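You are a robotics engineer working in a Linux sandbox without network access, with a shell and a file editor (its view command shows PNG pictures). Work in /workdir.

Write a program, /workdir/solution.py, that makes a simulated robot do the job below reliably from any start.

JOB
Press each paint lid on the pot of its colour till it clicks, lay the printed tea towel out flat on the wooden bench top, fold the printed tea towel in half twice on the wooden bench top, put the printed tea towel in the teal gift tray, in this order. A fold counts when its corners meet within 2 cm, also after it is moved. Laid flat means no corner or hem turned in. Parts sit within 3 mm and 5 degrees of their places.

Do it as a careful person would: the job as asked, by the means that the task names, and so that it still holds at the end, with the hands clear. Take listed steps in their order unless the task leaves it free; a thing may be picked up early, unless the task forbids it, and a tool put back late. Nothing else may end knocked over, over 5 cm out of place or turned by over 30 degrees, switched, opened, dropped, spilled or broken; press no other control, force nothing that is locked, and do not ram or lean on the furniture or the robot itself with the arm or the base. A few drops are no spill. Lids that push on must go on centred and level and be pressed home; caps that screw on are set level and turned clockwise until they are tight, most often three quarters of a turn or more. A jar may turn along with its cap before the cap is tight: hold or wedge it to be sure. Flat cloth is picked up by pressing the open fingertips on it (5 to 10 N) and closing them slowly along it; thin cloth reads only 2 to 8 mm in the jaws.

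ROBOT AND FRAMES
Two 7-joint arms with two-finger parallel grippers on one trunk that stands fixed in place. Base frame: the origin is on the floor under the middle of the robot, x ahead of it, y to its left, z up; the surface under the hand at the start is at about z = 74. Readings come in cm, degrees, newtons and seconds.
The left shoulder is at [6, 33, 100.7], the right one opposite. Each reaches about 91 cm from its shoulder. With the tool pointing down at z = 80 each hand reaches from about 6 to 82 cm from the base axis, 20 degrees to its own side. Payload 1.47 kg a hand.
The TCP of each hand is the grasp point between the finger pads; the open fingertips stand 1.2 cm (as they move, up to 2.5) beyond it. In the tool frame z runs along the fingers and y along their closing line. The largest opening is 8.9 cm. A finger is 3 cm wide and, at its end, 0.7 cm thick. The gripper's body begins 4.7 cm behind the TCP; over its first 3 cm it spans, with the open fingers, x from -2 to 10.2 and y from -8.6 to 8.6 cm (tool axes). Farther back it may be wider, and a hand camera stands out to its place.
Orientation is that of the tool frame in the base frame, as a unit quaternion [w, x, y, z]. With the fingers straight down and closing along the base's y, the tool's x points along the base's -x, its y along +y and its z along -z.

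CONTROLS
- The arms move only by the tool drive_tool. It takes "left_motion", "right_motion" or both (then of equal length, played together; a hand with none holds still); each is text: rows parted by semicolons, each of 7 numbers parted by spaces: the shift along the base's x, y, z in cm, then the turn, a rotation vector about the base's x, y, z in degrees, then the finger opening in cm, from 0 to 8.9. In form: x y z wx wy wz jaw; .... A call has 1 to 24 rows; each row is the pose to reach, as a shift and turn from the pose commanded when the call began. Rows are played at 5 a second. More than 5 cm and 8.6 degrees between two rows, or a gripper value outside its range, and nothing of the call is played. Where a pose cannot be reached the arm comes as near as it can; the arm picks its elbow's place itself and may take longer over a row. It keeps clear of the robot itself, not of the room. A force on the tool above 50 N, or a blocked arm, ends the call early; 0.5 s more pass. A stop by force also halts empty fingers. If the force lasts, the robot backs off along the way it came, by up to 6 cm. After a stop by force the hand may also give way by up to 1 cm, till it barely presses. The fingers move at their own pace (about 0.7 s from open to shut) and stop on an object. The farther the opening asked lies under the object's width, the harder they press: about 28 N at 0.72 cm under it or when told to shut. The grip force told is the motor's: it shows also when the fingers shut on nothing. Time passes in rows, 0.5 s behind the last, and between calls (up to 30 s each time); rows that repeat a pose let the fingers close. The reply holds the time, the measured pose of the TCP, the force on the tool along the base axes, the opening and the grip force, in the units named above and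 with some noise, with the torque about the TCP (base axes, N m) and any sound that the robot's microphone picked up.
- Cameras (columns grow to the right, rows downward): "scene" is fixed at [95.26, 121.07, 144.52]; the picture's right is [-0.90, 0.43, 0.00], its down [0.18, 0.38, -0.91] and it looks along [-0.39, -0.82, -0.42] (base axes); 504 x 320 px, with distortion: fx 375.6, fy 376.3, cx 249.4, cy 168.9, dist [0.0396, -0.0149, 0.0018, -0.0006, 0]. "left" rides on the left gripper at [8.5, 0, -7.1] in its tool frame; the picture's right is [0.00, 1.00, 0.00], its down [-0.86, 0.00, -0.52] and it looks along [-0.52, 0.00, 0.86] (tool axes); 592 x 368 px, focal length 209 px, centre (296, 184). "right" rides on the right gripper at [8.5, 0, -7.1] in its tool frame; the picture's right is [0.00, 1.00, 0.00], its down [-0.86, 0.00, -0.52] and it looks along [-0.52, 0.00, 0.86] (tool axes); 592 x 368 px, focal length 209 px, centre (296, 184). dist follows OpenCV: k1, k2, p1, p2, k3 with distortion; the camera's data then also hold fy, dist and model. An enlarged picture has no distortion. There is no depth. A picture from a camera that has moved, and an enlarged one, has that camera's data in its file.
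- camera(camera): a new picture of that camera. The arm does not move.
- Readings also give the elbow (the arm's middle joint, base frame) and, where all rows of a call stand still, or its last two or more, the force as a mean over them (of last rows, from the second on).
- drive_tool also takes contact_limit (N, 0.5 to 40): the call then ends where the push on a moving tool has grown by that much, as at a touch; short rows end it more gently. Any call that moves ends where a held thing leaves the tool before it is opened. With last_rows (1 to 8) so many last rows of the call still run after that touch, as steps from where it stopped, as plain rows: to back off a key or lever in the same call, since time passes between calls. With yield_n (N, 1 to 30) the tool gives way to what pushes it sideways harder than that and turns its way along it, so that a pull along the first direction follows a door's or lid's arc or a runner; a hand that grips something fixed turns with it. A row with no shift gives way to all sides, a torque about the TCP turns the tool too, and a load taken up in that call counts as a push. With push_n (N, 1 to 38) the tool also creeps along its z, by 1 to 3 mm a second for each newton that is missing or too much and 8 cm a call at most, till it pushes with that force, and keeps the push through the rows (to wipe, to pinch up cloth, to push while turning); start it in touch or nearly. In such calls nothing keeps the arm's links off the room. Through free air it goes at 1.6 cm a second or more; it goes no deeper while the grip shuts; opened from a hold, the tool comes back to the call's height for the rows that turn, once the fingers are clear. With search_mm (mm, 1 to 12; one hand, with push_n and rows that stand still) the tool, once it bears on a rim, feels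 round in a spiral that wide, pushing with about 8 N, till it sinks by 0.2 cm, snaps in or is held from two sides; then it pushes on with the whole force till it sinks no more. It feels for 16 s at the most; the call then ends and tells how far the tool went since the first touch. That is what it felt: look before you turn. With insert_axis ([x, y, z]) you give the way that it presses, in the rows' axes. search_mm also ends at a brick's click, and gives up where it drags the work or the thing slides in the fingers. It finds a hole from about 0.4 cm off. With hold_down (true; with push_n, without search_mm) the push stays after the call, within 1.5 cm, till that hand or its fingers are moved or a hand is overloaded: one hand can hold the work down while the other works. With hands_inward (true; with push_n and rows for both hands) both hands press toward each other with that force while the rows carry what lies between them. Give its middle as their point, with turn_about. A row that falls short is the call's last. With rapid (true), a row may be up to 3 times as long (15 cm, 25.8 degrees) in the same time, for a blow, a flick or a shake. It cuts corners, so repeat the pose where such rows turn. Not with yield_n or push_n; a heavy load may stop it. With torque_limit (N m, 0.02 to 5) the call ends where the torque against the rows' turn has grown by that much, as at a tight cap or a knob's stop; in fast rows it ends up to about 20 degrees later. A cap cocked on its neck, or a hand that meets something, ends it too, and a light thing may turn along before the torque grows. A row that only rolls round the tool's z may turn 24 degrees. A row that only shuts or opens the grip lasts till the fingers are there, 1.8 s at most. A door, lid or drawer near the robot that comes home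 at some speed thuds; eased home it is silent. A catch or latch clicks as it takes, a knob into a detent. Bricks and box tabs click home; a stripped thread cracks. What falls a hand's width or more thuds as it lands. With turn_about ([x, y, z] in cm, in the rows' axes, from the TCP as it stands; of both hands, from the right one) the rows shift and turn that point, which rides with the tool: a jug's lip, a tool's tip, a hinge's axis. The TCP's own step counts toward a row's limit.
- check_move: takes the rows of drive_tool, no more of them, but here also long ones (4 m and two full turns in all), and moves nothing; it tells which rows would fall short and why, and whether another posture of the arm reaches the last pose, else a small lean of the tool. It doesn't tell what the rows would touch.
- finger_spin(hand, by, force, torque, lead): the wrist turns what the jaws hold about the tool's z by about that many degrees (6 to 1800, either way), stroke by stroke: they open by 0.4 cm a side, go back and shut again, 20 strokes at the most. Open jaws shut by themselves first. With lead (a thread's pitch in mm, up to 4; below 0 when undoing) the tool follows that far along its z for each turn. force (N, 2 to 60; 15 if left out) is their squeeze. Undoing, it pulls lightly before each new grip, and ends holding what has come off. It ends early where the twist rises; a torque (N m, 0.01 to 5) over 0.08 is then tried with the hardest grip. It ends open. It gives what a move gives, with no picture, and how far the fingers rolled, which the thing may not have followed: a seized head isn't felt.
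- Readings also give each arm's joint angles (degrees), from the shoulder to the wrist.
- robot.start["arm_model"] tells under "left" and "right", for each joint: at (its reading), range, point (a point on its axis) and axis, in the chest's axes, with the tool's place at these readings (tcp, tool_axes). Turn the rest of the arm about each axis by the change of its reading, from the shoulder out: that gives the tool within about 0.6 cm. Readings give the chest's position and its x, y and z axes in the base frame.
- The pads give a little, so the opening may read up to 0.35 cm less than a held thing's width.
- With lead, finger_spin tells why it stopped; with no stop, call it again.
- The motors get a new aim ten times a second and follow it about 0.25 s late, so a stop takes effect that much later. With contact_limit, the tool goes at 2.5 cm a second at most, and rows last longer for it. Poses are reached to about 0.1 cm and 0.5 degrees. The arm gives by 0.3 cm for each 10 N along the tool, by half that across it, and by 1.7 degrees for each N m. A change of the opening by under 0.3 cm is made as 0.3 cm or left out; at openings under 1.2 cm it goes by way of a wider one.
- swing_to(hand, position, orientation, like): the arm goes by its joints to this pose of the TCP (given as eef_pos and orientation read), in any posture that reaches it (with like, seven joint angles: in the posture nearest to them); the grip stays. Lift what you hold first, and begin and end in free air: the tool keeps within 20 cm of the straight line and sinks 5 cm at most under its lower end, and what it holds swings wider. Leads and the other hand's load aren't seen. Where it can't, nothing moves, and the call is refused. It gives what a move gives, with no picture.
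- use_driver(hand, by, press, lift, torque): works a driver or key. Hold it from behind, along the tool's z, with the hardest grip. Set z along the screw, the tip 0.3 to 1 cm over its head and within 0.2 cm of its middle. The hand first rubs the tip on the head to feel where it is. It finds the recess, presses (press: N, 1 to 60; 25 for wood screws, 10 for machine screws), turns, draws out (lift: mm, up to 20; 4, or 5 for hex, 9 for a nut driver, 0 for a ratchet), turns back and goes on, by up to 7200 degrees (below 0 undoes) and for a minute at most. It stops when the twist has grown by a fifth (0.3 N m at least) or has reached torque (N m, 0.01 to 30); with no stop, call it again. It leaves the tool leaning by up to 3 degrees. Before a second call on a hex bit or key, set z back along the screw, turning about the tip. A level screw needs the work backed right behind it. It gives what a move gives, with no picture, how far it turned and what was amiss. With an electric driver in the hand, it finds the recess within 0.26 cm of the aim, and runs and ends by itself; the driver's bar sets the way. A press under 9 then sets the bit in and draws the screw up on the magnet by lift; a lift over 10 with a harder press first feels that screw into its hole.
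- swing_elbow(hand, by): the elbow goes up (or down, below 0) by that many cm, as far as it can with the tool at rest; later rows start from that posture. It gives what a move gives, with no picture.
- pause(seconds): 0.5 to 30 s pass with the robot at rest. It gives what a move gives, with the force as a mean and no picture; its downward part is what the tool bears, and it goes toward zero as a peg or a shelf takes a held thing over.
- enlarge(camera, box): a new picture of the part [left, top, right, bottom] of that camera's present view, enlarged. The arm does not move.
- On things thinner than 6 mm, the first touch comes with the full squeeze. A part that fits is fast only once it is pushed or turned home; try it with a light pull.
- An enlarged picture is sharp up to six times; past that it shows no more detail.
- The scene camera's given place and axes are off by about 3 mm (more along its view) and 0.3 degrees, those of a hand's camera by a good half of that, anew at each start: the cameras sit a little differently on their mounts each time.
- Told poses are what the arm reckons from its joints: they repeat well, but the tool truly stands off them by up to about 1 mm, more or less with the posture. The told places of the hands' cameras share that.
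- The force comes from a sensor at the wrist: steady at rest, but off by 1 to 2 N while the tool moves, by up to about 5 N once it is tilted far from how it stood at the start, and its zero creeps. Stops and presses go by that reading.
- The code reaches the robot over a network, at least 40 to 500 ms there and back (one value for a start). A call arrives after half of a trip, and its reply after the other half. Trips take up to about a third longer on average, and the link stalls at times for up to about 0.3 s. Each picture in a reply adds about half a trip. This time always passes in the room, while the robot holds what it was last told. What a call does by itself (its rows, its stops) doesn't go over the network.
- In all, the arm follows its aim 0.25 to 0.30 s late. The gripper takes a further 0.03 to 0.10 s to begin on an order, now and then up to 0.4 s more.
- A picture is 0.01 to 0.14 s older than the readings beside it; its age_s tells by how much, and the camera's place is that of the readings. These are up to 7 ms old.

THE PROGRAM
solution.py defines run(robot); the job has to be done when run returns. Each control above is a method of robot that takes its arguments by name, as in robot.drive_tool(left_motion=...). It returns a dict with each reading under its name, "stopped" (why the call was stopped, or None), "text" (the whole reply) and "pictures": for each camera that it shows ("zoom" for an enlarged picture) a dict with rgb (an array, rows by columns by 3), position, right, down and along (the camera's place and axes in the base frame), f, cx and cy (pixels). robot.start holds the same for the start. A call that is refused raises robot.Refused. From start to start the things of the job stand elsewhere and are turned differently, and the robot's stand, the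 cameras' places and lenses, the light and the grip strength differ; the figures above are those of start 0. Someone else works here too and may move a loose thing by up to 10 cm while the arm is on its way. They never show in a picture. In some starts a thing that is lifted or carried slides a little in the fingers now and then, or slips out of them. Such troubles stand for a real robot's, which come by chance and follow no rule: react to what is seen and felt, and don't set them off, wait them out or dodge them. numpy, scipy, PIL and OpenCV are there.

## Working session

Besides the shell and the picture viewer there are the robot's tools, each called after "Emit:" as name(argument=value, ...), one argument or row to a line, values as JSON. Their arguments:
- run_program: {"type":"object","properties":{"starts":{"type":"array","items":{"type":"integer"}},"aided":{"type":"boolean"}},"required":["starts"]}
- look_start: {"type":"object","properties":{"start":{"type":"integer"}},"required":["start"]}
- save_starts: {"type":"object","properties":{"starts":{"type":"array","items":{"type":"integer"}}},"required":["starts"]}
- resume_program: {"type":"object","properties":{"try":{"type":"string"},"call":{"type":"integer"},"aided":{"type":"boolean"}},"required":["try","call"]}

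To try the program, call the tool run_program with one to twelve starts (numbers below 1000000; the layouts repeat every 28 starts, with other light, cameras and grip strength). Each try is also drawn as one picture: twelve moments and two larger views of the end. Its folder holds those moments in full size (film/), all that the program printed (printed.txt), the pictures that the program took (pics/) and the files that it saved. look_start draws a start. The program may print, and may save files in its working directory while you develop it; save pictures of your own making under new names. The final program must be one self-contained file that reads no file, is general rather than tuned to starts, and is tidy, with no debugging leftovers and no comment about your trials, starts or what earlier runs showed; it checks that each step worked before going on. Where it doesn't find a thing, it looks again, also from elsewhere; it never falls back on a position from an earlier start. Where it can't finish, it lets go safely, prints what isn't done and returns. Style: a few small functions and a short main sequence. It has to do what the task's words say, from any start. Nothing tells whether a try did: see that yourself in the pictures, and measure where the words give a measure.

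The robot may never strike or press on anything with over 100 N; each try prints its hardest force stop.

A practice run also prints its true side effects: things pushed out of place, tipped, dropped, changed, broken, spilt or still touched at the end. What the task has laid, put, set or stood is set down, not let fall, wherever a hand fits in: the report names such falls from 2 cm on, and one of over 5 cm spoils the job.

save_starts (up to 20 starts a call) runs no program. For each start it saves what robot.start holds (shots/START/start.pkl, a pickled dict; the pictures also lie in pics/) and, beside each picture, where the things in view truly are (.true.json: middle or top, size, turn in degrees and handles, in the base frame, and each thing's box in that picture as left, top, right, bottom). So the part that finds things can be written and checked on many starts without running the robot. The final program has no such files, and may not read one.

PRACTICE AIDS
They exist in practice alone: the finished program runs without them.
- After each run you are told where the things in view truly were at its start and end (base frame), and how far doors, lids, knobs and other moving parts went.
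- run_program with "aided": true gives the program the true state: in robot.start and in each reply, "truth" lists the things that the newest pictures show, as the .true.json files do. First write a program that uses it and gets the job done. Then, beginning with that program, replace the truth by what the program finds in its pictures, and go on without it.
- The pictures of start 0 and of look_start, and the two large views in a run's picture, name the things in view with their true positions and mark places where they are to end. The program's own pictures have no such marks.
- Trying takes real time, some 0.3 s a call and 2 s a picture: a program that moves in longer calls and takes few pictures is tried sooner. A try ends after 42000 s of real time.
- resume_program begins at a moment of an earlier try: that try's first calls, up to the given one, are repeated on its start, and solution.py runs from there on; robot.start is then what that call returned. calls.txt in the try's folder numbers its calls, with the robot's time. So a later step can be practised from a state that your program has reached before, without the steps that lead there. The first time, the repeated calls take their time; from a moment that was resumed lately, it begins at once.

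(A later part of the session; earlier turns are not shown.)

Emit:
run_program(
  starts=[365,368,371,377,384,388,389,391,393,396,399,405],
  aided=true,
)

```text
start 365: the program ran to its end; ended at 534 s after 252 calls; force stops 0; side effects: none; picture: runs/038_start365/film.png
truly, at the start (base frame, cm): red paint lid middle [42.4, -52.3, 75.5], turned -168.0 degrees; yellow paint lid middle [56.9, -65.4, 74.6], turned -110.0 degrees; green paint lid middle [33.5, -46.1, 74.6], turned -35.0 degrees; blue paint lid middle [44.1, -61.1, 74.6], turned 162.0 degrees; orange paint lid middle [50.0, -47.0, 75.5], turned 10.0 degrees; black paint lid middle [43.1, -36.4, 74.6], turned -105.0 degrees; printed tea towel middle [77.2, 37.0, 76.0], its own corners [[81.7, 43.6, 74.1], [74.3, 42.7, 74.1], [78.6, 38.8, 74.8], [80.2, 42.9, 75.3]], 21% lying open; wooden bench top top [72.3, -12.8, 74.0], turned 90.0 degrees; towel tray top [44.8, 27.6, 74.4], turned -88.0 degrees; teal gift tray middle [44.8, 27.6, 75.7], turned -88.0 degrees; lid board middle [46.3, -49.8, 74.4], turned -90.0 degrees
truly, at the end (base frame, cm): red paint lid middle [42.4, -52.3, 75.5], turned -168.0 degrees; yellow paint lid middle [56.9, -65.4, 74.6], turned -110.0 degrees; green paint lid middle [33.5, -46.1, 74.6], turned -35.0 degrees; blue paint lid middle [44.1, -61.1, 74.6], turned 162.0 degrees; orange paint lid middle [50.0, -47.0, 75.5], turned 10.0 degrees; black paint lid middle [43.9, -37.5, 74.6], turned -128.0 degrees; printed tea towel middle [45.3, 27.3, 75.1], its own corners [[53.9, 38.7, 74.5], [52.1, 38.5, 75.3], [53.3, 39.2, 75.2], [52.7, 40.1, 74.5]], 26% lying open; wooden bench top top [72.3, -12.8, 74.0], turned 90.0 degrees; towel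 tray top [44.8, 27.6, 74.4], turned -88.0 degrees; teal gift tray middle [44.8, 27.6, 75.7], turned -88.0 degrees; lid board middle [46.3, -49.8, 74.4], turned -90.0 degrees; paint set middle [65.3, -48.8, 76.1], turned -90.0 degrees

start 368: the program ran to its end; ended at 304 s after 199 calls; force stops 0; side effects: none; picture: runs/038_start368/film.png
truly, at the start (base frame, cm): red paint lid middle [57.3, -68.1, 74.6], turned 81.0 degrees; yellow paint lid middle [45.7, -68.9, 74.6], turned -160.0 degrees; green paint lid middle [34.9, -58.0, 75.5], turned 90.0 degrees; blue paint lid middle [51.5, -39.7, 74.6], turned -115.0 degrees; orange paint lid middle [50.6, -51.9, 75.5], turned 167.0 degrees; black paint lid middle [41.9, -59.1, 75.5], turned -93.0 degrees; printed tea towel middle [67.7, 31.5, 76.0], its own corners [[72.5, 37.9, 74.1], [65.1, 37.4, 74.1], [69.1, 33.1, 74.7], [71.0, 37.3, 75.3]], 21% lying open; wooden bench top top [67.3, -17.8, 74.0], turned 90.0 degrees; towel tray top [40.8, 24.3, 74.4], turned -94.0 degrees; teal gift tray middle [40.8, 24.3, 75.7], turned -94.0 degrees; lid board middle [41.3, -54.8, 74.4], turned -90.0 degrees; paint set middle [60.3, -53.8, 76.1], turned -90.0 degrees
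truly, at the end (base frame, cm): red paint lid middle [57.3, -68.1, 74.6], turned 81.0 degrees; yellow paint lid middle [45.7, -68.9, 74.6], turned -160.0 degrees; green paint lid middle [34.9, -58.0, 75.5], turned 90.0 degrees; blue paint lid middle [51.5, -39.7, 74.6], turned -115.0 degrees; orange paint lid middle [50.6, -51.9, 75.5], turned 167.0 degrees; black paint lid middle [41.9, -59.1, 75.5], turned -93.0 degrees; printed tea towel middle [41.6, 24.1, 74.8], its own corners [[51.1, 34.5, 74.8], [49.5, 35.6, 76.3], [50.8, 35.2, 76.0], [49.1, 33.3, 75.1]], 27% lying open; wooden bench top top [67.3, -17.8, 74.0], turned 90.0 degrees; towel tray top [40.8, 24.3, 74.4], turned -94.0 degrees; teal gift tray middle [40.8, 24.3, 75.7], turned -94.0 degrees; lid board middle [41.3, -54.8, 74.4], turned -90.0 degrees; paint set middle [60.3, -53.8, 76.1], turned -90.0 degrees

start 371: the program ran to its end; ended at 301 s after 164 calls; force stops 0; side effects: none; picture: runs/038_start371/film.png
truly, at the start (base frame, cm): red paint lid middle [56.6, -78.6, 74.6], turned 113.0 degrees; yellow paint lid middle [36.4, -53.1, 74.6], turned 44.0 degrees; green paint lid middle [43.4, -80.9, 74.6], turned 101.0 degrees; blue paint lid middle [45.4, -61.9, 75.5], turned 69.0 degrees; orange paint lid middle [35.4, -60.8, 75.5], turned 28.0 degrees; black paint lid middle [30.9, -71.1, 75.1], turned 18.0 degrees; printed tea towel middle [69.6, 17.8, 76.0], its own corners [[73.3, 24.9, 74.1], [66.0, 23.2, 74.1], [70.7, 19.8, 74.8], [71.8, 24.1, 75.3]], 21% lying open; wooden bench top top [67.3, -27.8, 74.0], turned 90.0 degrees; towel tray top [42.1, 11.2, 74.4], turned -91.0 degrees; teal gift tray middle [42.1, 11.2, 75.7], turned -91.0 degrees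; lid board middle [41.3, -64.8, 74.4], turned -90.0 degrees
truly, at the end (base frame, cm): red paint lid middle [56.6, -78.6, 74.6], turned 113.0 degrees; yellow paint lid middle [36.0, -53.1, 74.6], turned 47.0 degrees; green paint lid middle [43.4, -80.9, 74.6], turned 101.0 degrees; blue paint lid middle [45.4, -61.9, 75.5], turned 69.0 degrees; orange paint lid middle [35.4, -60.8, 75.5], turned 28.0 degrees; black paint lid middle [30.9, -71.1, 75.1], turned 18.0 degrees; printed tea towel middle [46.5, -31.6, 74.3], its own corners [[56.3, -12.7, 74.7], [60.7, -46.9, 74.2], [60.3, -46.9, 74.1], [54.8, -12.3, 74.1]], 50% lying open; wooden bench top top [67.3, -27.8, 74.0], turned 90.0 degrees; towel tray top [42.1, 11.2, 74.4], turned -91.0 degrees; teal gift tray middle [42.1, 11.2, 75.7], turned -91.0 degrees; lid board middle [41.3, -64.8, 74.4], turned -90.0 degrees

start 377: the program ran to its end; ended at 506 s after 313 calls; force stops 0; side effects: none; picture: runs/038_start377/film.png
truly, at the start (base frame, cm): red paint lid middle [44.7, -54.8, 74.6], turned -45.0 degrees; yellow paint lid middle [22.2, -28.8, 74.6], turned -169.0 degrees; green paint lid middle [29.9, -46.0, 75.5], turned -41.0 degrees; blue paint lid middle [31.4, -27.4, 74.6], turned 94.0 degrees; black paint lid middle [32.6, -37.2, 75.5], turned -173.0 degrees; printed tea towel middle [63.6, 40.9, 76.0], its own corners [[66.8, 48.2, 74.1], [59.8, 46.1, 74.1], [64.6, 43.0, 74.8], [65.5, 47.3, 75.3]], 21% lying open; wooden bench top top [62.3, -2.8, 74.0], turned 90.0 degrees; towel tray top [36.1, 39.4, 74.4], turned -94.0 degrees; paint set middle [55.3, -38.8, 76.1], turned -90.0 degrees; lid board middle [36.3, -39.8, 74.4], turned -90.0 degrees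; teal gift tray middle [36.1, 39.4, 75.7], turned -94.0 degrees
truly, at the end (base frame, cm): red paint lid middle [44.7, -54.8, 74.6], turned -45.0 degrees; yellow paint lid middle [22.2, -28.8, 74.6], turned -169.0 degrees; green paint lid middle [29.9, -46.0, 75.5], turned -41.0 degrees; blue paint lid middle [31.4, -27.4, 74.6], turned 94.0 degrees; orange paint lid middle [29.6, -53.0, 74.6], turned 85.0 degrees; black paint lid middle [32.6, -37.2, 75.5], turned -173.0 degrees; printed tea towel middle [36.6, 38.8, 74.9], its own corners [[45.7, 50.5, 75.2], [43.7, 50.0, 75.1], [46.0, 49.0, 74.9], [46.0, 50.2, 75.4]], 26% lying open; wooden bench top top [62.3, -2.8, 74.0], turned 90.0 degrees; towel tray top [36.1, 39.4, 74.4], turned -94.0 degrees; teal gift tray middle [36.1, 39.4, 75.7], turned -94.0 degrees; lid board middle [36.3, -39.8, 74.4], turned -90.0 degrees; paint set middle [55.3, -38.8, 76.1], turned -90.0 degrees

start 384: the program ran to its end; ended at 253 s after 153 calls; force stops 0; side effects: none; picture: runs/038_start384/film.png
truly, at the start (base frame, cm): red paint lid middle [38.6, -46.7, 75.5], turned 157.0 degrees; yellow paint lid middle [27.2, -64.2, 74.6], turned 158.0 degrees; green paint lid middle [45.4, -44.8, 75.3], turned 11.0 degrees; blue paint lid middle [43.3, -54.0, 75.5], turned 9.0 degrees; orange paint lid middle [26.3, -47.2, 75.3], turned -168.0 degrees; black paint lid middle [23.5, -57.1, 74.6], turned -3.0 degrees; printed tea towel middle [62.5, 30.0, 76.0], its own corners [[67.8, 36.0, 74.1], [60.4, 36.1, 74.1], [64.1, 31.7, 74.8], [66.2, 35.6, 75.3]], 21% lying open; wooden bench top top [62.3, -12.8, 74.0], turned 90.0 degrees; towel tray top [34.6, 30.4, 74.4], turned -91.0 degrees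; teal gift tray middle [34.6, 30.4, 75.7], turned -91.0 degrees; lid board middle [36.3, -49.8, 74.4], turned -90.0 degrees; paint set middle [55.3, -48.8, 76.1], turned -90.0 degrees
truly, at the end (base frame, cm): red paint lid middle [38.6, -46.7, 75.5], turned 157.0 degrees; yellow paint lid middle [27.2, -64.2, 74.6], turned 158.0 degrees; green paint lid middle [45.4, -44.8, 75.3], turned 11.0 degrees; blue paint lid middle [43.3, -54.0, 75.5], turned 9.0 degrees; orange paint lid middle [26.3, -47.2, 75.3], turned -168.0 degrees; black paint lid middle [23.5, -57.1, 74.6], turned -3.0 degrees; printed tea towel middle [50.1, -3.2, 74.7], its own corners [[64.9, -8.0, 74.1], [58.7, 1.1, 74.9], [58.8, -1.1, 75.0], [63.4, -7.6, 74.5]], 24% lying open; wooden bench top top [62.3, -12.8, 74.0], turned 90.0 degrees; towel tray top [34.6, 30.4, 74.4], turned -91.0 degrees; teal gift tray middle [34.6, 30.4, 75.7], turned -91.0 degrees; lid board middle [36.3, -49.8, 74.4], turned -90.0 degrees; paint set middle [55.3, -48.8, 76.1], turned -90.0 degrees

start 388: the program ran to its end; ended at 290 s after 161 calls; force stops 0; side effects: none; picture: runs/038_start388/film.png
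truly, at the start (base frame, cm): red paint lid middle [43.4, -45.1, 75.5], turned -151.0 degrees; yellow paint lid middle [27.1, -66.1, 74.6], turned 152.0 degrees; green paint lid middle [30.4, -48.8, 75.5], turned 130.0 degrees; blue paint lid middle [49.6, -63.5, 74.6], turned -60.0 degrees; orange paint lid middle [27.2, -42.2, 75.1], turned -1.0 degrees; black paint lid middle [36.3, -62.8, 74.6], turned -109.0 degrees; printed tea towel middle [63.2, 34.3, 76.0], its own corners [[67.9, 40.7, 74.1], [60.5, 40.2, 74.1], [64.6, 36.1, 74.8], [66.4, 40.2, 75.3]], 21% lying open; wooden bench top top [62.3, -12.8, 74.0], turned 90.0 degrees; towel tray top [35.1, 28.4, 74.4], turned -92.0 degrees; teal gift tray middle [35.1, 28.4, 75.7], turned -92.0 degrees; lid board middle [37.6, -48.7, 74.4], turned -86.0 degrees; paint set middle [55.3, -48.8, 76.1], turned -90.0 degrees
truly, at the end (base frame, cm): red paint lid middle [43.4, -45.1, 75.5], turned -151.0 degrees; yellow paint lid middle [27.1, -66.1, 74.6], turned 152.0 degrees; green paint lid middle [30.4, -48.8, 75.5], turned 130.0 degrees; blue paint lid middle [49.6, -63.5, 74.6], turned -60.0 degrees; orange paint lid middle [27.2, -42.2, 75.1], turned -1.0 degrees; black paint lid middle [36.3, -62.8, 74.6], turned -109.0 degrees; printed tea towel middle [47.0, -4.9, 74.6], its own corners [[59.5, -12.4, 74.1], [57.4, -13.2, 75.1], [58.5, -11.9, 75.9], [58.7, -11.7, 74.3]], 25% lying open; wooden bench top top [62.3, -12.8, 74.0], turned 90.0 degrees; towel tray top [35.1, 28.4, 74.4], turned -92.0 degrees; lid board middle [37.6, -48.7, 74.4], turned -86.0 degrees; teal gift tray middle [35.1, 28.4, 75.7], turned -92.0 degrees; paint set middle [55.3, -48.8, 76.1], turned -90.0 degrees

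start 389: the program ran to its end; ended at 251 s after 157 calls; force stops 0; side effects: none; picture: runs/038_start389/film.png
truly, at the start (base frame, cm): red paint lid middle [54.8, -43.3, 75.5], turned -3.0 degrees; yellow paint lid middle [40.5, -25.8, 74.6], turned -162.0 degrees; green paint lid middle [47.1, -43.0, 75.5], turned 147.0 degrees; blue paint lid middle [49.2, -54.5, 74.6], turned -170.0 degrees; orange paint lid middle [41.4, -56.8, 74.6], turned 84.0 degrees; black paint lid middle [40.8, -46.7, 75.3], turned 82.0 degrees; printed tea towel middle [76.2, 46.7, 76.0], its own corners [[81.1, 53.1, 74.1], [73.6, 52.7, 74.1], [77.7, 48.5, 74.8], [79.5, 52.5, 75.3]], 21% lying open; wooden bench top top [72.3, -2.8, 74.0], turned 90.0 degrees; towel tray top [44.9, 37.5, 74.4], turned -88.0 degrees; lid board middle [46.3, -39.8, 74.4], turned -90.0 degrees; paint set middle [65.3, -38.8, 76.1], turned -90.0 degrees; teal gift tray middle [44.9, 37.5, 75.7], turned -88.0 degrees
truly, at the end (base frame, cm): red paint lid middle [54.8, -43.3, 75.5], turned -3.0 degrees; yellow paint lid middle [40.2, -23.1, 74.6], turned -152.0 degrees; green paint lid middle [47.1, -43.0, 75.5], turned 147.0 degrees; blue paint lid middle [49.2, -54.5, 74.6], turned -170.0 degrees; orange paint lid middle [41.4, -56.8, 74.6], turned 84.0 degrees; black paint lid middle [40.8, -46.7, 75.3], turned 82.0 degrees; printed tea towel middle [51.3, -5.8, 74.5], its own corners [[64.2, -13.3, 74.3], [63.4, -11.7, 75.0], [63.7, -13.1, 74.4], [63.2, -13.7, 74.3]], 26% lying open; wooden bench top top [72.3, -2.8, 74.0], turned 90.0 degrees; towel tray top [44.9, 37.5, 74.4], turned -88.0 degrees; teal gift tray middle [44.9, 37.5, 75.7], turned -88.0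 degrees; lid board middle [46.3, -39.8, 74.4], turned -90.0 degrees; paint set middle [65.3, -38.8, 76.1], turned -90.0 degrees

start 391: the program ran to its end; ended at 331 s after 209 calls; force stops 0; side effects: none; picture: runs/038_start391/film.png
truly, at the start (base frame, cm): red paint lid middle [34.8, -36.2, 74.6], turned -83.0 degrees; yellow paint lid middle [43.3, -57.4, 75.2], turned -153.0 degrees; green paint lid middle [36.7, -56.8, 75.1], turned 102.0 degrees; blue paint lid middle [52.8, -54.6, 75.5], turned 87.0 degrees; orange paint lid middle [52.1, -45.6, 75.5], turned 80.0 degrees; black paint lid middle [66.6, -63.4, 74.6], turned 56.0 degrees; printed tea towel middle [75.0, 35.4, 76.0], its own corners [[80.6, 41.1, 74.1], [73.2, 41.6, 74.1], [76.7, 36.9, 74.8], [79.0, 40.8, 75.2]], 21% lying open; wooden bench top top [72.3, -12.8, 74.0], turned 90.0 degrees; towel tray top [45.1, 26.6, 74.4], turned -93.0 degrees; teal gift tray middle [45.1, 26.6, 75.7], turned -93.0 degrees; lid board middle [46.3, -49.8, 74.4], turned -90.0 degrees
truly, at the end (base frame, cm): red paint lid middle [34.8, -36.2, 74.6], turned -83.0 degrees; yellow paint lid middle [43.3, -57.4, 75.2], turned -153.0 degrees; green paint lid middle [36.7, -56.8, 75.1], turned 102.0 degrees; blue paint lid middle [52.8, -54.6, 75.5], turned 87.0 degrees; orange paint lid middle [52.1, -45.6, 75.5], turned 80.0 degrees; black paint lid middle [66.6, -63.4, 74.6], turned 56.0 degrees; printed tea towel middle [52.6, -4.0, 74.5], its own corners [[64.2, -13.5, 74.4], [48.9, 6.6, 74.1], [65.9, -12.3, 74.7], [66.1, -11.7, 74.1]], 28% lying open; wooden bench top top [72.3, -12.8, 74.0], turned 90.0 degrees; towel tray top [45.1, 26.6, 74.4], turned -93.0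 degrees; teal gift tray middle [45.1, 26.6, 75.7], turned -93.0 degrees; lid board middle [46.3, -49.8, 74.4], turned -90.0 degrees

start 393: the program ran to its end; ended at 455 s after 317 calls; force stops 0; side effects: none; picture: runs/038_start393/film.png
truly, at the start (base frame, cm): red paint lid middle [42.4, -52.3, 75.5], turned -168.0 degrees; yellow paint lid middle [56.9, -65.4, 74.6], turned -110.0 degrees; green paint lid middle [33.5, -46.1, 74.6], turned -35.0 degrees; blue paint lid middle [44.1, -61.1, 74.6], turned 162.0 degrees; orange paint lid middle [50.0, -47.0, 75.5], turned 10.0 degrees; black paint lid middle [43.1, -36.4, 74.6], turned -105.0 degrees; printed tea towel middle [77.2, 37.0, 76.0], its own corners [[81.7, 43.6, 74.1], [74.3, 42.7, 74.1], [78.6, 38.8, 74.8], [80.2, 42.9, 75.3]], 21% lying open; wooden bench top top [72.3, -12.8, 74.0], turned 90.0 degrees; towel tray top [44.8, 27.6, 74.4], turned -88.0 degrees; teal gift tray middle [44.8, 27.6, 75.7], turned -88.0 degrees; lid board middle [46.3, -49.8, 74.4], turned -90.0 degrees; paint set middle [65.3, -48.8, 76.1], turned -90.0 degrees
truly, at the end (base frame, cm): red paint lid middle [42.4, -52.3, 75.5], turned -168.0 degrees; yellow paint lid middle [56.9, -65.4, 74.6], turned -110.0 degrees; green paint lid middle [33.5, -46.1, 74.6], turned -35.0 degrees; blue paint lid middle [44.1, -61.1, 74.6], turned 162.0 degrees; orange paint lid middle [50.0, -47.0, 75.5], turned 10.0 degrees; black paint lid middle [45.9, -35.2, 74.6], turned -145.0 degrees; printed tea towel middle [54.7, 0.6, 74.7], its own corners [[67.7, -2.9, 74.1], [70.3, -1.2, 74.1], [69.7, -0.4, 74.5], [66.7, -3.3, 74.1]], 25% lying open; wooden bench top top [72.3, -12.8, 74.0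], turned 90.0 degrees; towel tray top [44.8, 27.6, 74.4], turned -88.0 degrees; teal gift tray middle [44.8, 27.6, 75.7], turned -88.0 degrees

start 396: the program ran to its end; ended at 288 s after 198 calls; force stops 0; side effects: none; picture: runs/038_start396/film.png
truly, at the start (base frame, cm): red paint lid middle [57.3, -68.1, 74.6], turned 81.0 degrees; yellow paint lid middle [45.7, -68.9, 74.6], turned -160.0 degrees; green paint lid middle [34.9, -58.0, 75.5], turned 90.0 degrees; blue paint lid middle [51.5, -39.7, 74.6], turned -115.0 degrees; orange paint lid middle [50.6, -51.9, 75.5], turned 167.0 degrees; black paint lid middle [41.9, -59.1, 75.5], turned -94.0 degrees; printed tea towel middle [67.7, 31.5, 76.0], its own corners [[72.5, 37.9, 74.1], [65.1, 37.4, 74.1], [69.2, 33.1, 74.7], [71.0, 37.3, 75.3]], 21% lying open; wooden bench top top [67.3, -17.8, 74.0], turned 90.0 degrees; towel tray top [40.8, 24.3, 74.4], turned -94.0 degrees; teal gift tray middle [40.8, 24.3, 75.7], turned -94.0 degrees; lid board middle [41.3, -54.8, 74.4], turned -90.0 degrees; paint set middle [60.3, -53.8, 76.1], turned -90.0 degrees
truly, at the end (base frame, cm): red paint lid middle [57.3, -68.1, 74.6], turned 81.0 degrees; yellow paint lid middle [45.7, -68.9, 74.6], turned -160.0 degrees; green paint lid middle [34.9, -58.0, 75.5], turned 90.0 degrees; blue paint lid middle [51.5, -39.7, 74.6], turned -115.0 degrees; orange paint lid middle [50.6, -51.9, 75.5], turned 167.0 degrees; black paint lid middle [41.9, -59.1, 75.5], turned -94.0 degrees; printed tea towel middle [52.6, -5.1, 74.6], its own corners [[63.2, -11.1, 74.1], [66.8, -7.2, 74.8], [69.1, -9.7, 74.5], [63.6, -9.8, 74.2]], 29% lying open; wooden bench top top [67.3,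 -17.8, 74.0], turned 90.0 degrees; towel tray top [40.8, 24.3, 74.4], turned -94.0 degrees; teal gift tray middle [40.8, 24.3, 75.7], turned -94.0 degrees

start 399: the program ran to its end; ended at 292 s after 199 calls; force stops 0; side effects: none; picture: runs/038_start399/film.png
truly, at the start (base frame, cm): red paint lid middle [56.6, -78.6, 74.6], turned 113.0 degrees; yellow paint lid middle [36.3, -53.1, 74.6], turned 44.0 degrees; green paint lid middle [43.4, -80.9, 74.6], turned 101.0 degrees; blue paint lid middle [45.4, -61.9, 75.5], turned 69.0 degrees; orange paint lid middle [35.4, -60.8, 75.5], turned 28.0 degrees; black paint lid middle [30.8, -71.1, 75.1], turned 17.0 degrees; printed tea towel middle [69.6, 17.8, 76.0], its own corners [[73.3, 24.8, 74.1], [66.1, 23.2, 74.1], [70.7, 19.8, 74.8], [71.8, 24.1, 75.3]], 21% lying open; wooden bench top top [67.3, -27.8, 74.0], turned 90.0 degrees; towel tray top [42.1, 11.2, 74.4], turned -91.0 degrees; teal gift tray middle [42.1, 11.2, 75.7], turned -91.0 degrees; lid board middle [41.3, -64.8, 74.4], turned -90.0 degrees
truly, at the end (base frame, cm): red paint lid middle [56.6, -78.6, 74.6], turned 113.0 degrees; yellow paint lid middle [36.4, -53.1, 74.6], turned 44.0 degrees; green paint lid middle [43.4, -80.9, 74.6], turned 101.0 degrees; blue paint lid middle [45.4, -61.9, 75.5], turned 69.0 degrees; orange paint lid middle [35.4, -60.8, 75.5], turned 28.0 degrees; black paint lid middle [30.8, -71.1, 75.1], turned 17.0 degrees; printed tea towel middle [42.9, 11.3, 74.8], its own corners [[51.5, 23.5, 74.6], [50.2, 23.2, 75.1], [51.6, 21.8, 75.9], [51.7, 23.0, 74.7]], 26% lying open; wooden bench top top [67.3, -27.8, 74.0], turned 90.0 degrees; towel tray top [42.1,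 11.2, 74.4], turned -91.0 degrees; teal gift tray middle [42.1, 11.2, 75.7], turned -91.0 degrees; lid board middle [41.3, -64.8, 74.4], turned -90.0 degrees; paint set middle [60.3, -63.8, 76.1], turned -90.0 degrees

start 405: the program ran to its end; ended at 342 s after 181 calls; force stops 0; side effects: none; picture: runs/038_start405/film.png
truly, at the start (base frame, cm): red paint lid middle [44.7, -54.8, 74.6], turned -45.0 degrees; yellow paint lid middle [22.2, -28.8, 74.6], turned -169.0 degrees; green paint lid middle [29.9, -46.0, 75.5], turned -41.0 degrees; blue paint lid middle [31.4, -27.4, 74.6], turned 94.0 degrees; orange paint lid middle [29.6, -53.0, 74.6], turned 85.0 degrees; black paint lid middle [32.6, -37.2, 75.5], turned -173.0 degrees; printed tea towel middle [63.6, 40.9, 76.0], its own corners [[66.8, 48.2, 74.1], [59.8, 46.1, 74.1], [64.6, 43.0, 74.8], [65.5, 47.3, 75.3]], 21% lying open; wooden bench top top [62.3, -2.8, 74.0], turned 90.0 degrees; towel tray top [36.1, 39.4, 74.4], turned -94.0 degrees; paint set middle [55.3, -38.8, 76.1], turned -90.0 degrees; lid board middle [36.3, -39.8, 74.4], turned -90.0 degrees; teal gift tray middle [36.1, 39.4, 75.7], turned -94.0 degrees
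truly, at the end (base frame, cm): red paint lid middle [44.7, -54.8, 74.6], turned -45.0 degrees; yellow paint lid middle [22.2, -28.8, 74.6], turned -169.0 degrees; green paint lid middle [29.9, -46.0, 75.5], turned -41.0 degrees; blue paint lid middle [31.4, -27.4, 74.6], turned 94.0 degrees; orange paint lid middle [29.6, -53.0, 74.6], turned 85.0 degrees; black paint lid middle [32.6, -37.2, 75.5], turned -173.0 degrees; printed tea towel middle [44.9, 2.4, 74.3], its own corners [[57.7, -14.0, 75.8], [53.3, 20.6, 75.8], [53.6, 20.8, 74.1], [58.1, -13.9, 75.3]], 49% lying open; wooden bench top top [62.3, -2.8, 74.0], turned 90.0 degrees; towel tray top [36.1, 39.4, 74.4], turned -94.0 degrees; teal gift tray middle [36.1, 39.4, 75.7], turned -94.0 degrees
```

```bash
cd /workdir && cat tools/err.py && for s in 365 368 371 377 384 388 389 391 393 396 399 405; do echo == $s; grep -E "VARIANT|SETBACK|Error|VIEW_flat" runs/038_start$s/log.txt | cut -c1-150 | sed -E 's/VARIANT.*spine.{1,80}depth=([0-9.]+).*/VAR spine \1/'; done
```

```text
# err.py RUN starts KEYS : corners relative to their mean, in own order
import sys,re,numpy as np
for s in sys.argv[2].split(','):
    print('==',s)
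    for l in open(f'/workdir/runs/{sys.argv[1]}_start{s}/log.txt'):
        if re.match(sys.argv[3],l) and 'TW (' in l:
            c=np.array([list(map(float,t.split())) for t in re.findall(r'\(([-\d. ]+)\)',l.split('TW')[1])])
            d=np.linalg.norm(c[:,None]-c,axis=-1)
            head=' '.join(l.split('TW')[0].split()[:3])[:22] if 'HELD' in l or 'RIDGE' in l else l.split()[0]
            if d.max()<12:
                r=c-np.r_[c[:,:2].mean(0),c[:,2].min()]
                print('%-22s'%head,' '.join('(%4.1f %4.1f %3.1f)'%tuple(p) for p in r),'xy %.1f 3d %.1f'%(np.linalg.norm((c[:,None]-c)[...,:2],axis=-1).max(),d.max()))
            elif d[0,3]<12 or d[1,2]<12:
                print('%-22s'%head,'0-3 (%4.1f %4.1f %4.1f) y%.0f  1-2 (%4.1f %4.1f %4.1f) y%.0f'%(*(c[0]-c[3]),c[0,1],*(c[1]-c[2]),c[1,1]))
== 365
VARIANT {'beyond1': (-0.3, 0.5), 'beyond2': 0.1, 'along2': 0.4, 'double': Edge(way=0, side=-1, layers=2, left=Grip(yaw=270, inset=1.8, depth=2.0, skew
VIEW_flat 0 False None 0.3 TW (81.7 43.6 0.1) (74.3 42.7 0.1) (78.6 38.8 0.8) (80.2 42.9 1.3) xy 7.5 xyz 7.5 open 0.21 top 6.3 [([65.9, 32.8], np.floa
VIEW_flat 1 False None 1.0 TW (49.2 -35.8 0.1) (84.0 -34.2 1.4) (82.7 10.9 3.7) (51.1 12.7 2.3) xy 57.5 xyz 57.6 open 0.95 top 3.7 [([84.2, 12.4], np.
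VIEW_flat 2 False None 0.87 TW (49.6 -35.6 0.1) (84.8 -33.9 1.3) (84.3 9.1 1.9) (59.6 6.9 0.1) xy 56.6 xyz 56.6 open 0.84 top 3.4 []
VIEW_flat 3 True 90 1.03 TW (35.0 -27.5 0.1) (35.9 7.7 0.1) (83.7 5.0 2.1) (84.1 -25.5 0.1) xy 58.5 xyz 58.6 open 0.97 top 2.1 [([34.7, -27.6], np.flo
VIEW_flat 4 True 90 1.06 TW (84.2 -26.3 0.9) (83.9 8.0 1.6) (36.0 9.6 0.9) (35.7 -24.6 1.1) xy 60.1 xyz 60.1 open 1.0 top 1.6 [([35.1, -26.0], np.floa
== 368
VARIANT {'beyond1': (-0.3, 0.5), 'beyond2': 0.1, 'along2': 0.4, 'double': Edge(way=0, side=-1, layers=2, left=Grip(yaw=270, inset=1.8, depth=2.0, skew
VIEW_flat 0 False None 0.36 TW (72.5 37.9 0.1) (65.1 37.4 0.1) (69.1 33.1 0.7) (71.0 37.3 1.3) xy 7.4 xyz 7.4 open 0.21 top 6.4 [([55.9, 28.3], np.flo
VIEW_flat 1 False 90 1.02 TW (35.8 -37.8 0.1) (32.4 -2.9 0.1) (79.6 2.8 0.1) (76.4 -27.6 0.1) xy 59.7 xyz 59.7 open 0.96 top 1.6 [([32.0, -2.5], np.fl
VIEW_flat 2 True 90 1.07 TW (79.3 -31.5 1.3) (78.9 2.8 1.6) (30.8 3.9 0.5) (31.2 -30.5 0.1) xy 60.0 xyz 60.1 open 1.0 top 1.7 [([30.4, 4.5], np.float6
== 371
VARIANT {'beyond1': (-0.3, 0.5), 'beyond2': 0.1, 'along2': 0.4, 'double': Edge(way=0, side=-1, layers=2, left=Grip(yaw=270, inset=2.2, depth=2.0, skew
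VIEW_flat 0 False None 0.35 TW (73.3 24.9 0.1) (66.0 23.2 0.1) (70.7 19.8 0.8) (71.8 24.1 1.3) xy 7.5 xyz 7.5 open 0.21 top 6.3 []
SETBACK the fingers did not get the corner ['spread', 'take_ear']
VIEW_flat 1 False None 0.35 TW (48.4 -53.6 0.1) (38.7 -43.4 3.1) (31.8 -3.9 0.1) (46.6 -34.0 0.4) xy 52.4 xyz 52.4 open 0.35 top 4.7 [([46.6, -34.1], 
VIEW_flat 2 False 90 1.03 TW (78.0 -8.3 0.1) (77.2 -37.9 0.1) (29.3 -42.4 0.6) (29.1 -7.8 1.0) xy 59.5 xyz 59.5 open 0.98 top 1.5 [([28.9, -42.5], np.
VIEW_flat 3 True 90 1.05 TW (28.0 -10.3 0.2) (31.4 -43.2 2.5) (79.4 -41.2 1.4) (77.1 -6.7 0.1) xy 60.0 xyz 60.0 open 1.0 top 2.5 [([27.6, -9.8], np.fl
SETBACK stopped in row 9 (right hand): the held thing left the tool; the commanded pose is now the measured one ['finish', 'fold_across', 'turn_over',
== 377
VARIANT {'beyond1': (-0.3, 0.5), 'beyond2': 0.1, 'along2': 0.4, 'double': Edge(way=0, side=-1, layers=2, left=Grip(yaw=270, inset=2.2, depth=2.0, skew
VIEW_flat 0 False None 0.23 TW (66.8 48.2 0.1) (59.8 46.1 0.1) (64.6 43.0 0.8) (65.5 47.3 1.3) xy 7.3 xyz 7.3 open 0.21 top 6.3 []
VIEW_flat 1 False 90 0.91 TW (25.1 -13.0 0.1) (32.8 21.0 0.3) (77.2 13.9 0.6) (74.4 -15.9 0.4) xy 58.6 xyz 58.6 open 0.87 top 2.0 [([24.6, -12.9], np.
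SETBACK a hand fell short ['spread', 'take_edge', 'close_on', 'stroke', 'carry']
VIEW_flat 2 False False 0.92 TW (25.1 -13.0 0.1) (32.8 21.0 0.3) (77.2 13.9 0.6) (74.4 -15.9 0.4) xy 58.6 xyz 58.6 open 0.87 top 2.0 [([24.6, -12.8], 
SETBACK stopped in row 12 (left hand): the held thing left the tool; the commanded pose is now the measured one ['spread', 'take_ear', 'lay_diagonal',
VIEW_flat 3 False None 0.18 TW (35.8 -10.7 0.3) (35.1 -11.0 0.1) (39.7 -17.6 4.6) (40.3 -11.0 4.7) xy 8.0 xyz 9.2 open 0.18 top 7.4 []
VIEW_flat 4 False 90 1.02 TW (24.9 -13.8 0.1) (28.7 20.8 0.1) (75.4 17.6 0.1) (74.4 -16.8 0.4) xy 59.5 xyz 59.5 open 0.97 top 1.6 [([24.7, -13.8], np.
VIEW_flat 5 True 90 1.06 TW (76.7 -16.6 1.1) (75.0 17.7 1.6) (26.7 17.2 0.1) (27.7 -17.7 0.1) xy 60.4 xyz 60.4 open 1.0 top 1.6 [([26.8, 17.5], np.flo
== 384
VARIANT {'beyond1': (-0.3, 0.5), 'beyond2': 0.1, 'along2': 0.4, 'double': Edge(way=0, side=-1, layers=2, left=Grip(yaw=270, inset=1.8, depth=2.0, skew
VIEW_flat 0 False None 0.24 TW (67.8 36.0 0.1) (60.4 36.1 0.1) (64.1 31.7 0.8) (66.2 35.6 1.3) xy 7.4 xyz 7.4 open 0.21 top 6.3 [([49.9, 26.5], np.flo
VIEW_flat 1 False 90 1.03 TW (24.8 -26.8 0.9) (26.5 8.3 0.1) (73.2 5.8 0.1) (72.5 -22.1 0.1) xy 58.4 xyz 58.4 open 0.98 top 1.6 [([24.1, -26.8], np.fl
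VIEW_flat 2 True 90 1.05 TW (75.7 -25.3 0.1) (74.3 8.6 1.7) (27.0 9.6 1.0) (26.7 -25.3 0.9) xy 59.9 xyz 59.9 open 0.99 top 1.7 [([26.0, 9.9], np.float
SETBACK the towel is not to be seen ['finish', 'fold_across', 'turn_over', 'ends_below', 'ends', 'corner', 'points']
== 388
VARIANT {'beyond1': (-0.3, 0.5), 'beyond2': 0.1, 'along2': 0.4, 'double': Edge(way=0, side=-1, layers=2, left=Grip(yaw=270, inset=1.8, depth=2.0, skew
VIEW_flat 0 False None 0.24 TW (67.9 40.7 0.1) (60.5 40.2 0.1) (64.6 36.1 0.8) (66.4 40.2 1.3) xy 7.4 xyz 7.4 open 0.21 top 6.3 [([51.5, 30.2], np.flo
VIEW_flat 1 False 90 0.79 TW (28.9 -26.9 0.1) (33.8 1.5 0.1) (74.2 1.6 1.7) (75.8 -27.7 0.1) xy 53.5 xyz 53.5 open 0.75 top 3.2 [([28.5, -26.5], np.fl
VIEW_flat 2 True 90 1.06 TW (74.9 -27.9 1.6) (76.4 6.9 1.6) (28.3 8.5 1.1) (27.3 -25.2 1.4) xy 59.1 xyz 59.1 open 1.0 top 1.6 [([26.8, -26.1], np.floa
SETBACK the towel is not to be seen ['finish', 'practise', 'ends_below', 'ends', 'corner', 'points']
== 389
VARIANT {'beyond1': (-0.3, 0.5), 'beyond2': 0.1, 'along2': 0.4, 'double': Edge(way=0, side=-1, layers=2, left=Grip(yaw=270, inset=2.2, depth=2.0, skew
VIEW_flat 0 False None 0.33 TW (81.1 53.1 0.1) (73.6 52.7 0.1) (77.7 48.5 0.8) (79.5 52.5 1.3) xy 7.5 xyz 7.5 open 0.21 top 6.3 [([64.5, 42.7], np.flo
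VIEW_flat 1 True 90 1.05 TW (34.3 -19.5 0.1) (34.3 15.8 0.1) (83.4 15.9 0.3) (83.6 -18.6 0.1) xy 60.5 xyz 60.5 open 1.0 top 0.8 [([33.7, -19.5], np.fl
VIEW_flat 2 True 90 1.06 TW (83.3 -18.7 1.5) (82.7 16.3 1.6) (34.8 16.5 0.2) (35.3 -18.4 1.5) xy 59.9 xyz 59.9 open 1.0 top 1.7 [([34.7, -18.9], np.fl
SETBACK stopped in row 4 (right hand): the held thing left the tool; the commanded pose is now the measured one ['finish', 'put_in_tray', 'take_edge',
== 391
VARIANT {'beyond1': (-0.3, 0.5), 'beyond2': 0.1, 'along2': 0.4, 'double': Edge(way=0, side=-1, layers=2, left=Grip(yaw=270, inset=2.2, depth=2.0, skew
VIEW_flat 0 False None 0.28 TW (80.6 41.1 0.1) (73.2 41.6 0.1) (76.7 36.9 0.8) (79.0 40.8 1.2) xy 7.4 xyz 7.4 open 0.21 top 6.3 [([62.8, 32.9], np.flo
VIEW_flat 1 False 90 0.93 TW (35.1 -27.9 0.1) (38.0 7.1 0.1) (82.6 3.7 0.1) (84.5 -27.1 0.1) xy 57.7 xyz 57.7 open 0.89 top 3.0 [([34.8, -28.2], np.fl
VIEW_flat 2 True 90 1.06 TW (83.9 -27.5 1.4) (83.8 7.4 1.6) (35.9 8.5 0.6) (35.7 -26.5 1.6) xy 60.0 xyz 60.0 open 1.0 top 1.6 [([35.0, -27.0], np.floa
SETBACK stopped in row 4 (right hand): the held thing left the tool; the commanded pose is now the measured one ['finish', 'put_in_tray', 'take_edge',
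== 393
VARIANT {'beyond1': (-0.3, 0.5), 'beyond2': 0.1, 'along2': 0.4, 'double': Edge(way=0, side=-1, layers=2, left=Grip(yaw=270, inset=1.8, depth=2.0, skew
VIEW_flat 0 False None 0.2 TW (81.7 43.6 0.1) (74.3 42.7 0.1) (78.6 38.8 0.8) (80.2 42.9 1.3) xy 7.5 xyz 7.5 open 0.21 top 6.3 [([66.2, 33.2], np.floa
SETBACK the fingers did not get the corner ['spread', 'take_ear']
VIEW_flat 1 False None 0.43 TW (52.8 -34.4 1.1) (41.3 -23.5 0.2) (38.4 12.5 4.2) (41.4 10.0 0.2) xy 49.1 xyz 49.2 open 0.4 top 4.9 []
VIEW_flat 2 False 90 0.78 TW (33.4 -22.9 0.4) (39.7 -1.6 0.3) (83.1 2.4 1.0) (82.8 -24.4 0.6) xy 55.8 xyz 55.8 open 0.74 top 2.9 [([32.9, -22.6], np.f
VIEW_flat 3 False 90 0.9 TW (85.2 -23.7 0.1) (84.8 -0.7 0.1) (35.9 4.5 0.7) (35.8 -23.2 0.1) xy 56.8 xyz 56.8 open 0.85 top 1.9 [([36.0, -23.2], np.fl
VIEW_flat 4 True 90 1.06 TW (35.6 -26.6 1.0) (35.3 8.4 0.5) (84.0 9.6 0.6) (84.1 -25.0 1.5) xy 60.4 xyz 60.4 open 0.99 top 1.5 [([34.9, 9.0], np.float
SETBACK the fingers did not get the whole edge ['finish', 'put_in_tray', 'take_edge']
== 396
VARIANT {'beyond1': (-0.3, 0.5), 'beyond2': 0.1, 'along2': 0.4, 'double': Edge(way=0, side=-1, layers=2, left=Grip(yaw=270, inset=1.8, depth=2.0, skew
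VIEW_flat 0 False None 0.24 TW (72.5 37.9 0.1) (65.1 37.4 0.1) (69.2 33.1 0.7) (71.0 37.3 1.3) xy 7.4 xyz 7.4 open 0.21 top 6.4 [([55.6, 28.1], np.flo
VIEW_flat 1 False 90 1.03 TW (30.3 -33.2 0.2) (30.4 1.8 0.1) (79.6 2.2 0.2) (77.1 -31.8 0.1) xy 60.7 xyz 60.7 open 0.97 top 1.9 [([29.6, -32.9], np.fl
VIEW_flat 2 True 90 1.08 TW (78.5 -31.8 0.1) (79.0 3.3 1.5) (30.9 6.1 0.6) (29.1 -28.9 1.2) xy 60.8 xyz 60.8 open 1.0 top 1.6 [([28.3, -28.8], np.floa
SETBACK the fingers did not get the whole edge ['finish', 'put_in_tray', 'take_edge']
== 399
VARIANT {'beyond1': (-0.3, 0.5), 'beyond2': 0.1, 'along2': 0.4, 'double': Edge(way=0, side=-1, layers=2, left=Grip(yaw=270, inset=2.2, depth=2.0, skew
VIEW_flat 0 False None 0.22 TW (73.3 24.8 0.1) (66.1 23.2 0.1) (70.7 19.8 0.8) (71.8 24.1 1.3) xy 7.4 xyz 7.4 open 0.21 top 6.3 []
VIEW_flat 1 False 90 0.99 TW (32.8 -44.2 0.1) (31.1 -9.1 0.1) (79.5 -6.9 0.4) (80.1 -40.7 0.1) xy 59.8 xyz 59.8 open 0.96 top 1.6 [([31.2, -9.6], np.f
VIEW_flat 2 True 90 1.03 TW (79.5 -40.2 1.5) (77.8 -5.6 1.6) (30.3 -6.7 1.0) (31.2 -41.5 1.0) xy 59.5 xyz 59.5 open 1.0 top 1.7 [([29.8, -7.0], np.flo
== 405
VARIANT {'beyond1': (-0.3, 0.5), 'beyond2': 0.1, 'along2': 0.4, 'double': Edge(way=0, side=-1, layers=2, left=Grip(yaw=270, inset=2.2, depth=2.0, skew
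VIEW_flat 0 False None 0.22 TW (66.8 48.2 0.1) (59.8 46.1 0.1) (64.6 43.0 0.8) (65.5 47.3 1.3) xy 7.3 xyz 7.3 open 0.21 top 6.3 []
VIEW_flat 1 False 90 0.75 TW (28.6 -10.3 0.1) (42.3 8.9 0.1) (75.1 17.3 1.0) (76.4 -15.7 0.6) xy 54.1 xyz 54.1 open 0.7 top 3.3 [([28.3, -10.3], np.fl
VIEW_flat 2 False 90 0.85 TW (78.0 -10.1 1.2) (68.2 13.0 1.1) (28.4 13.7 0.1) (29.2 -11.0 0.1) xy 55.0 xyz 55.0 open 0.81 top 2.6 [([29.0, -11.2], np.
VIEW_flat 3 True 90 1.04 TW (27.0 -16.9 0.1) (26.8 17.6 0.1) (75.2 19.5 0.1) (74.8 -15.0 2.0) xy 60.4 xyz 60.4 open 1.0 top 2.0 [([25.7, 18.2], np.flo
SETBACK the fingers did not get the whole edge ['finish', 'fold_across', 'turn_over', 'take_edge']
```

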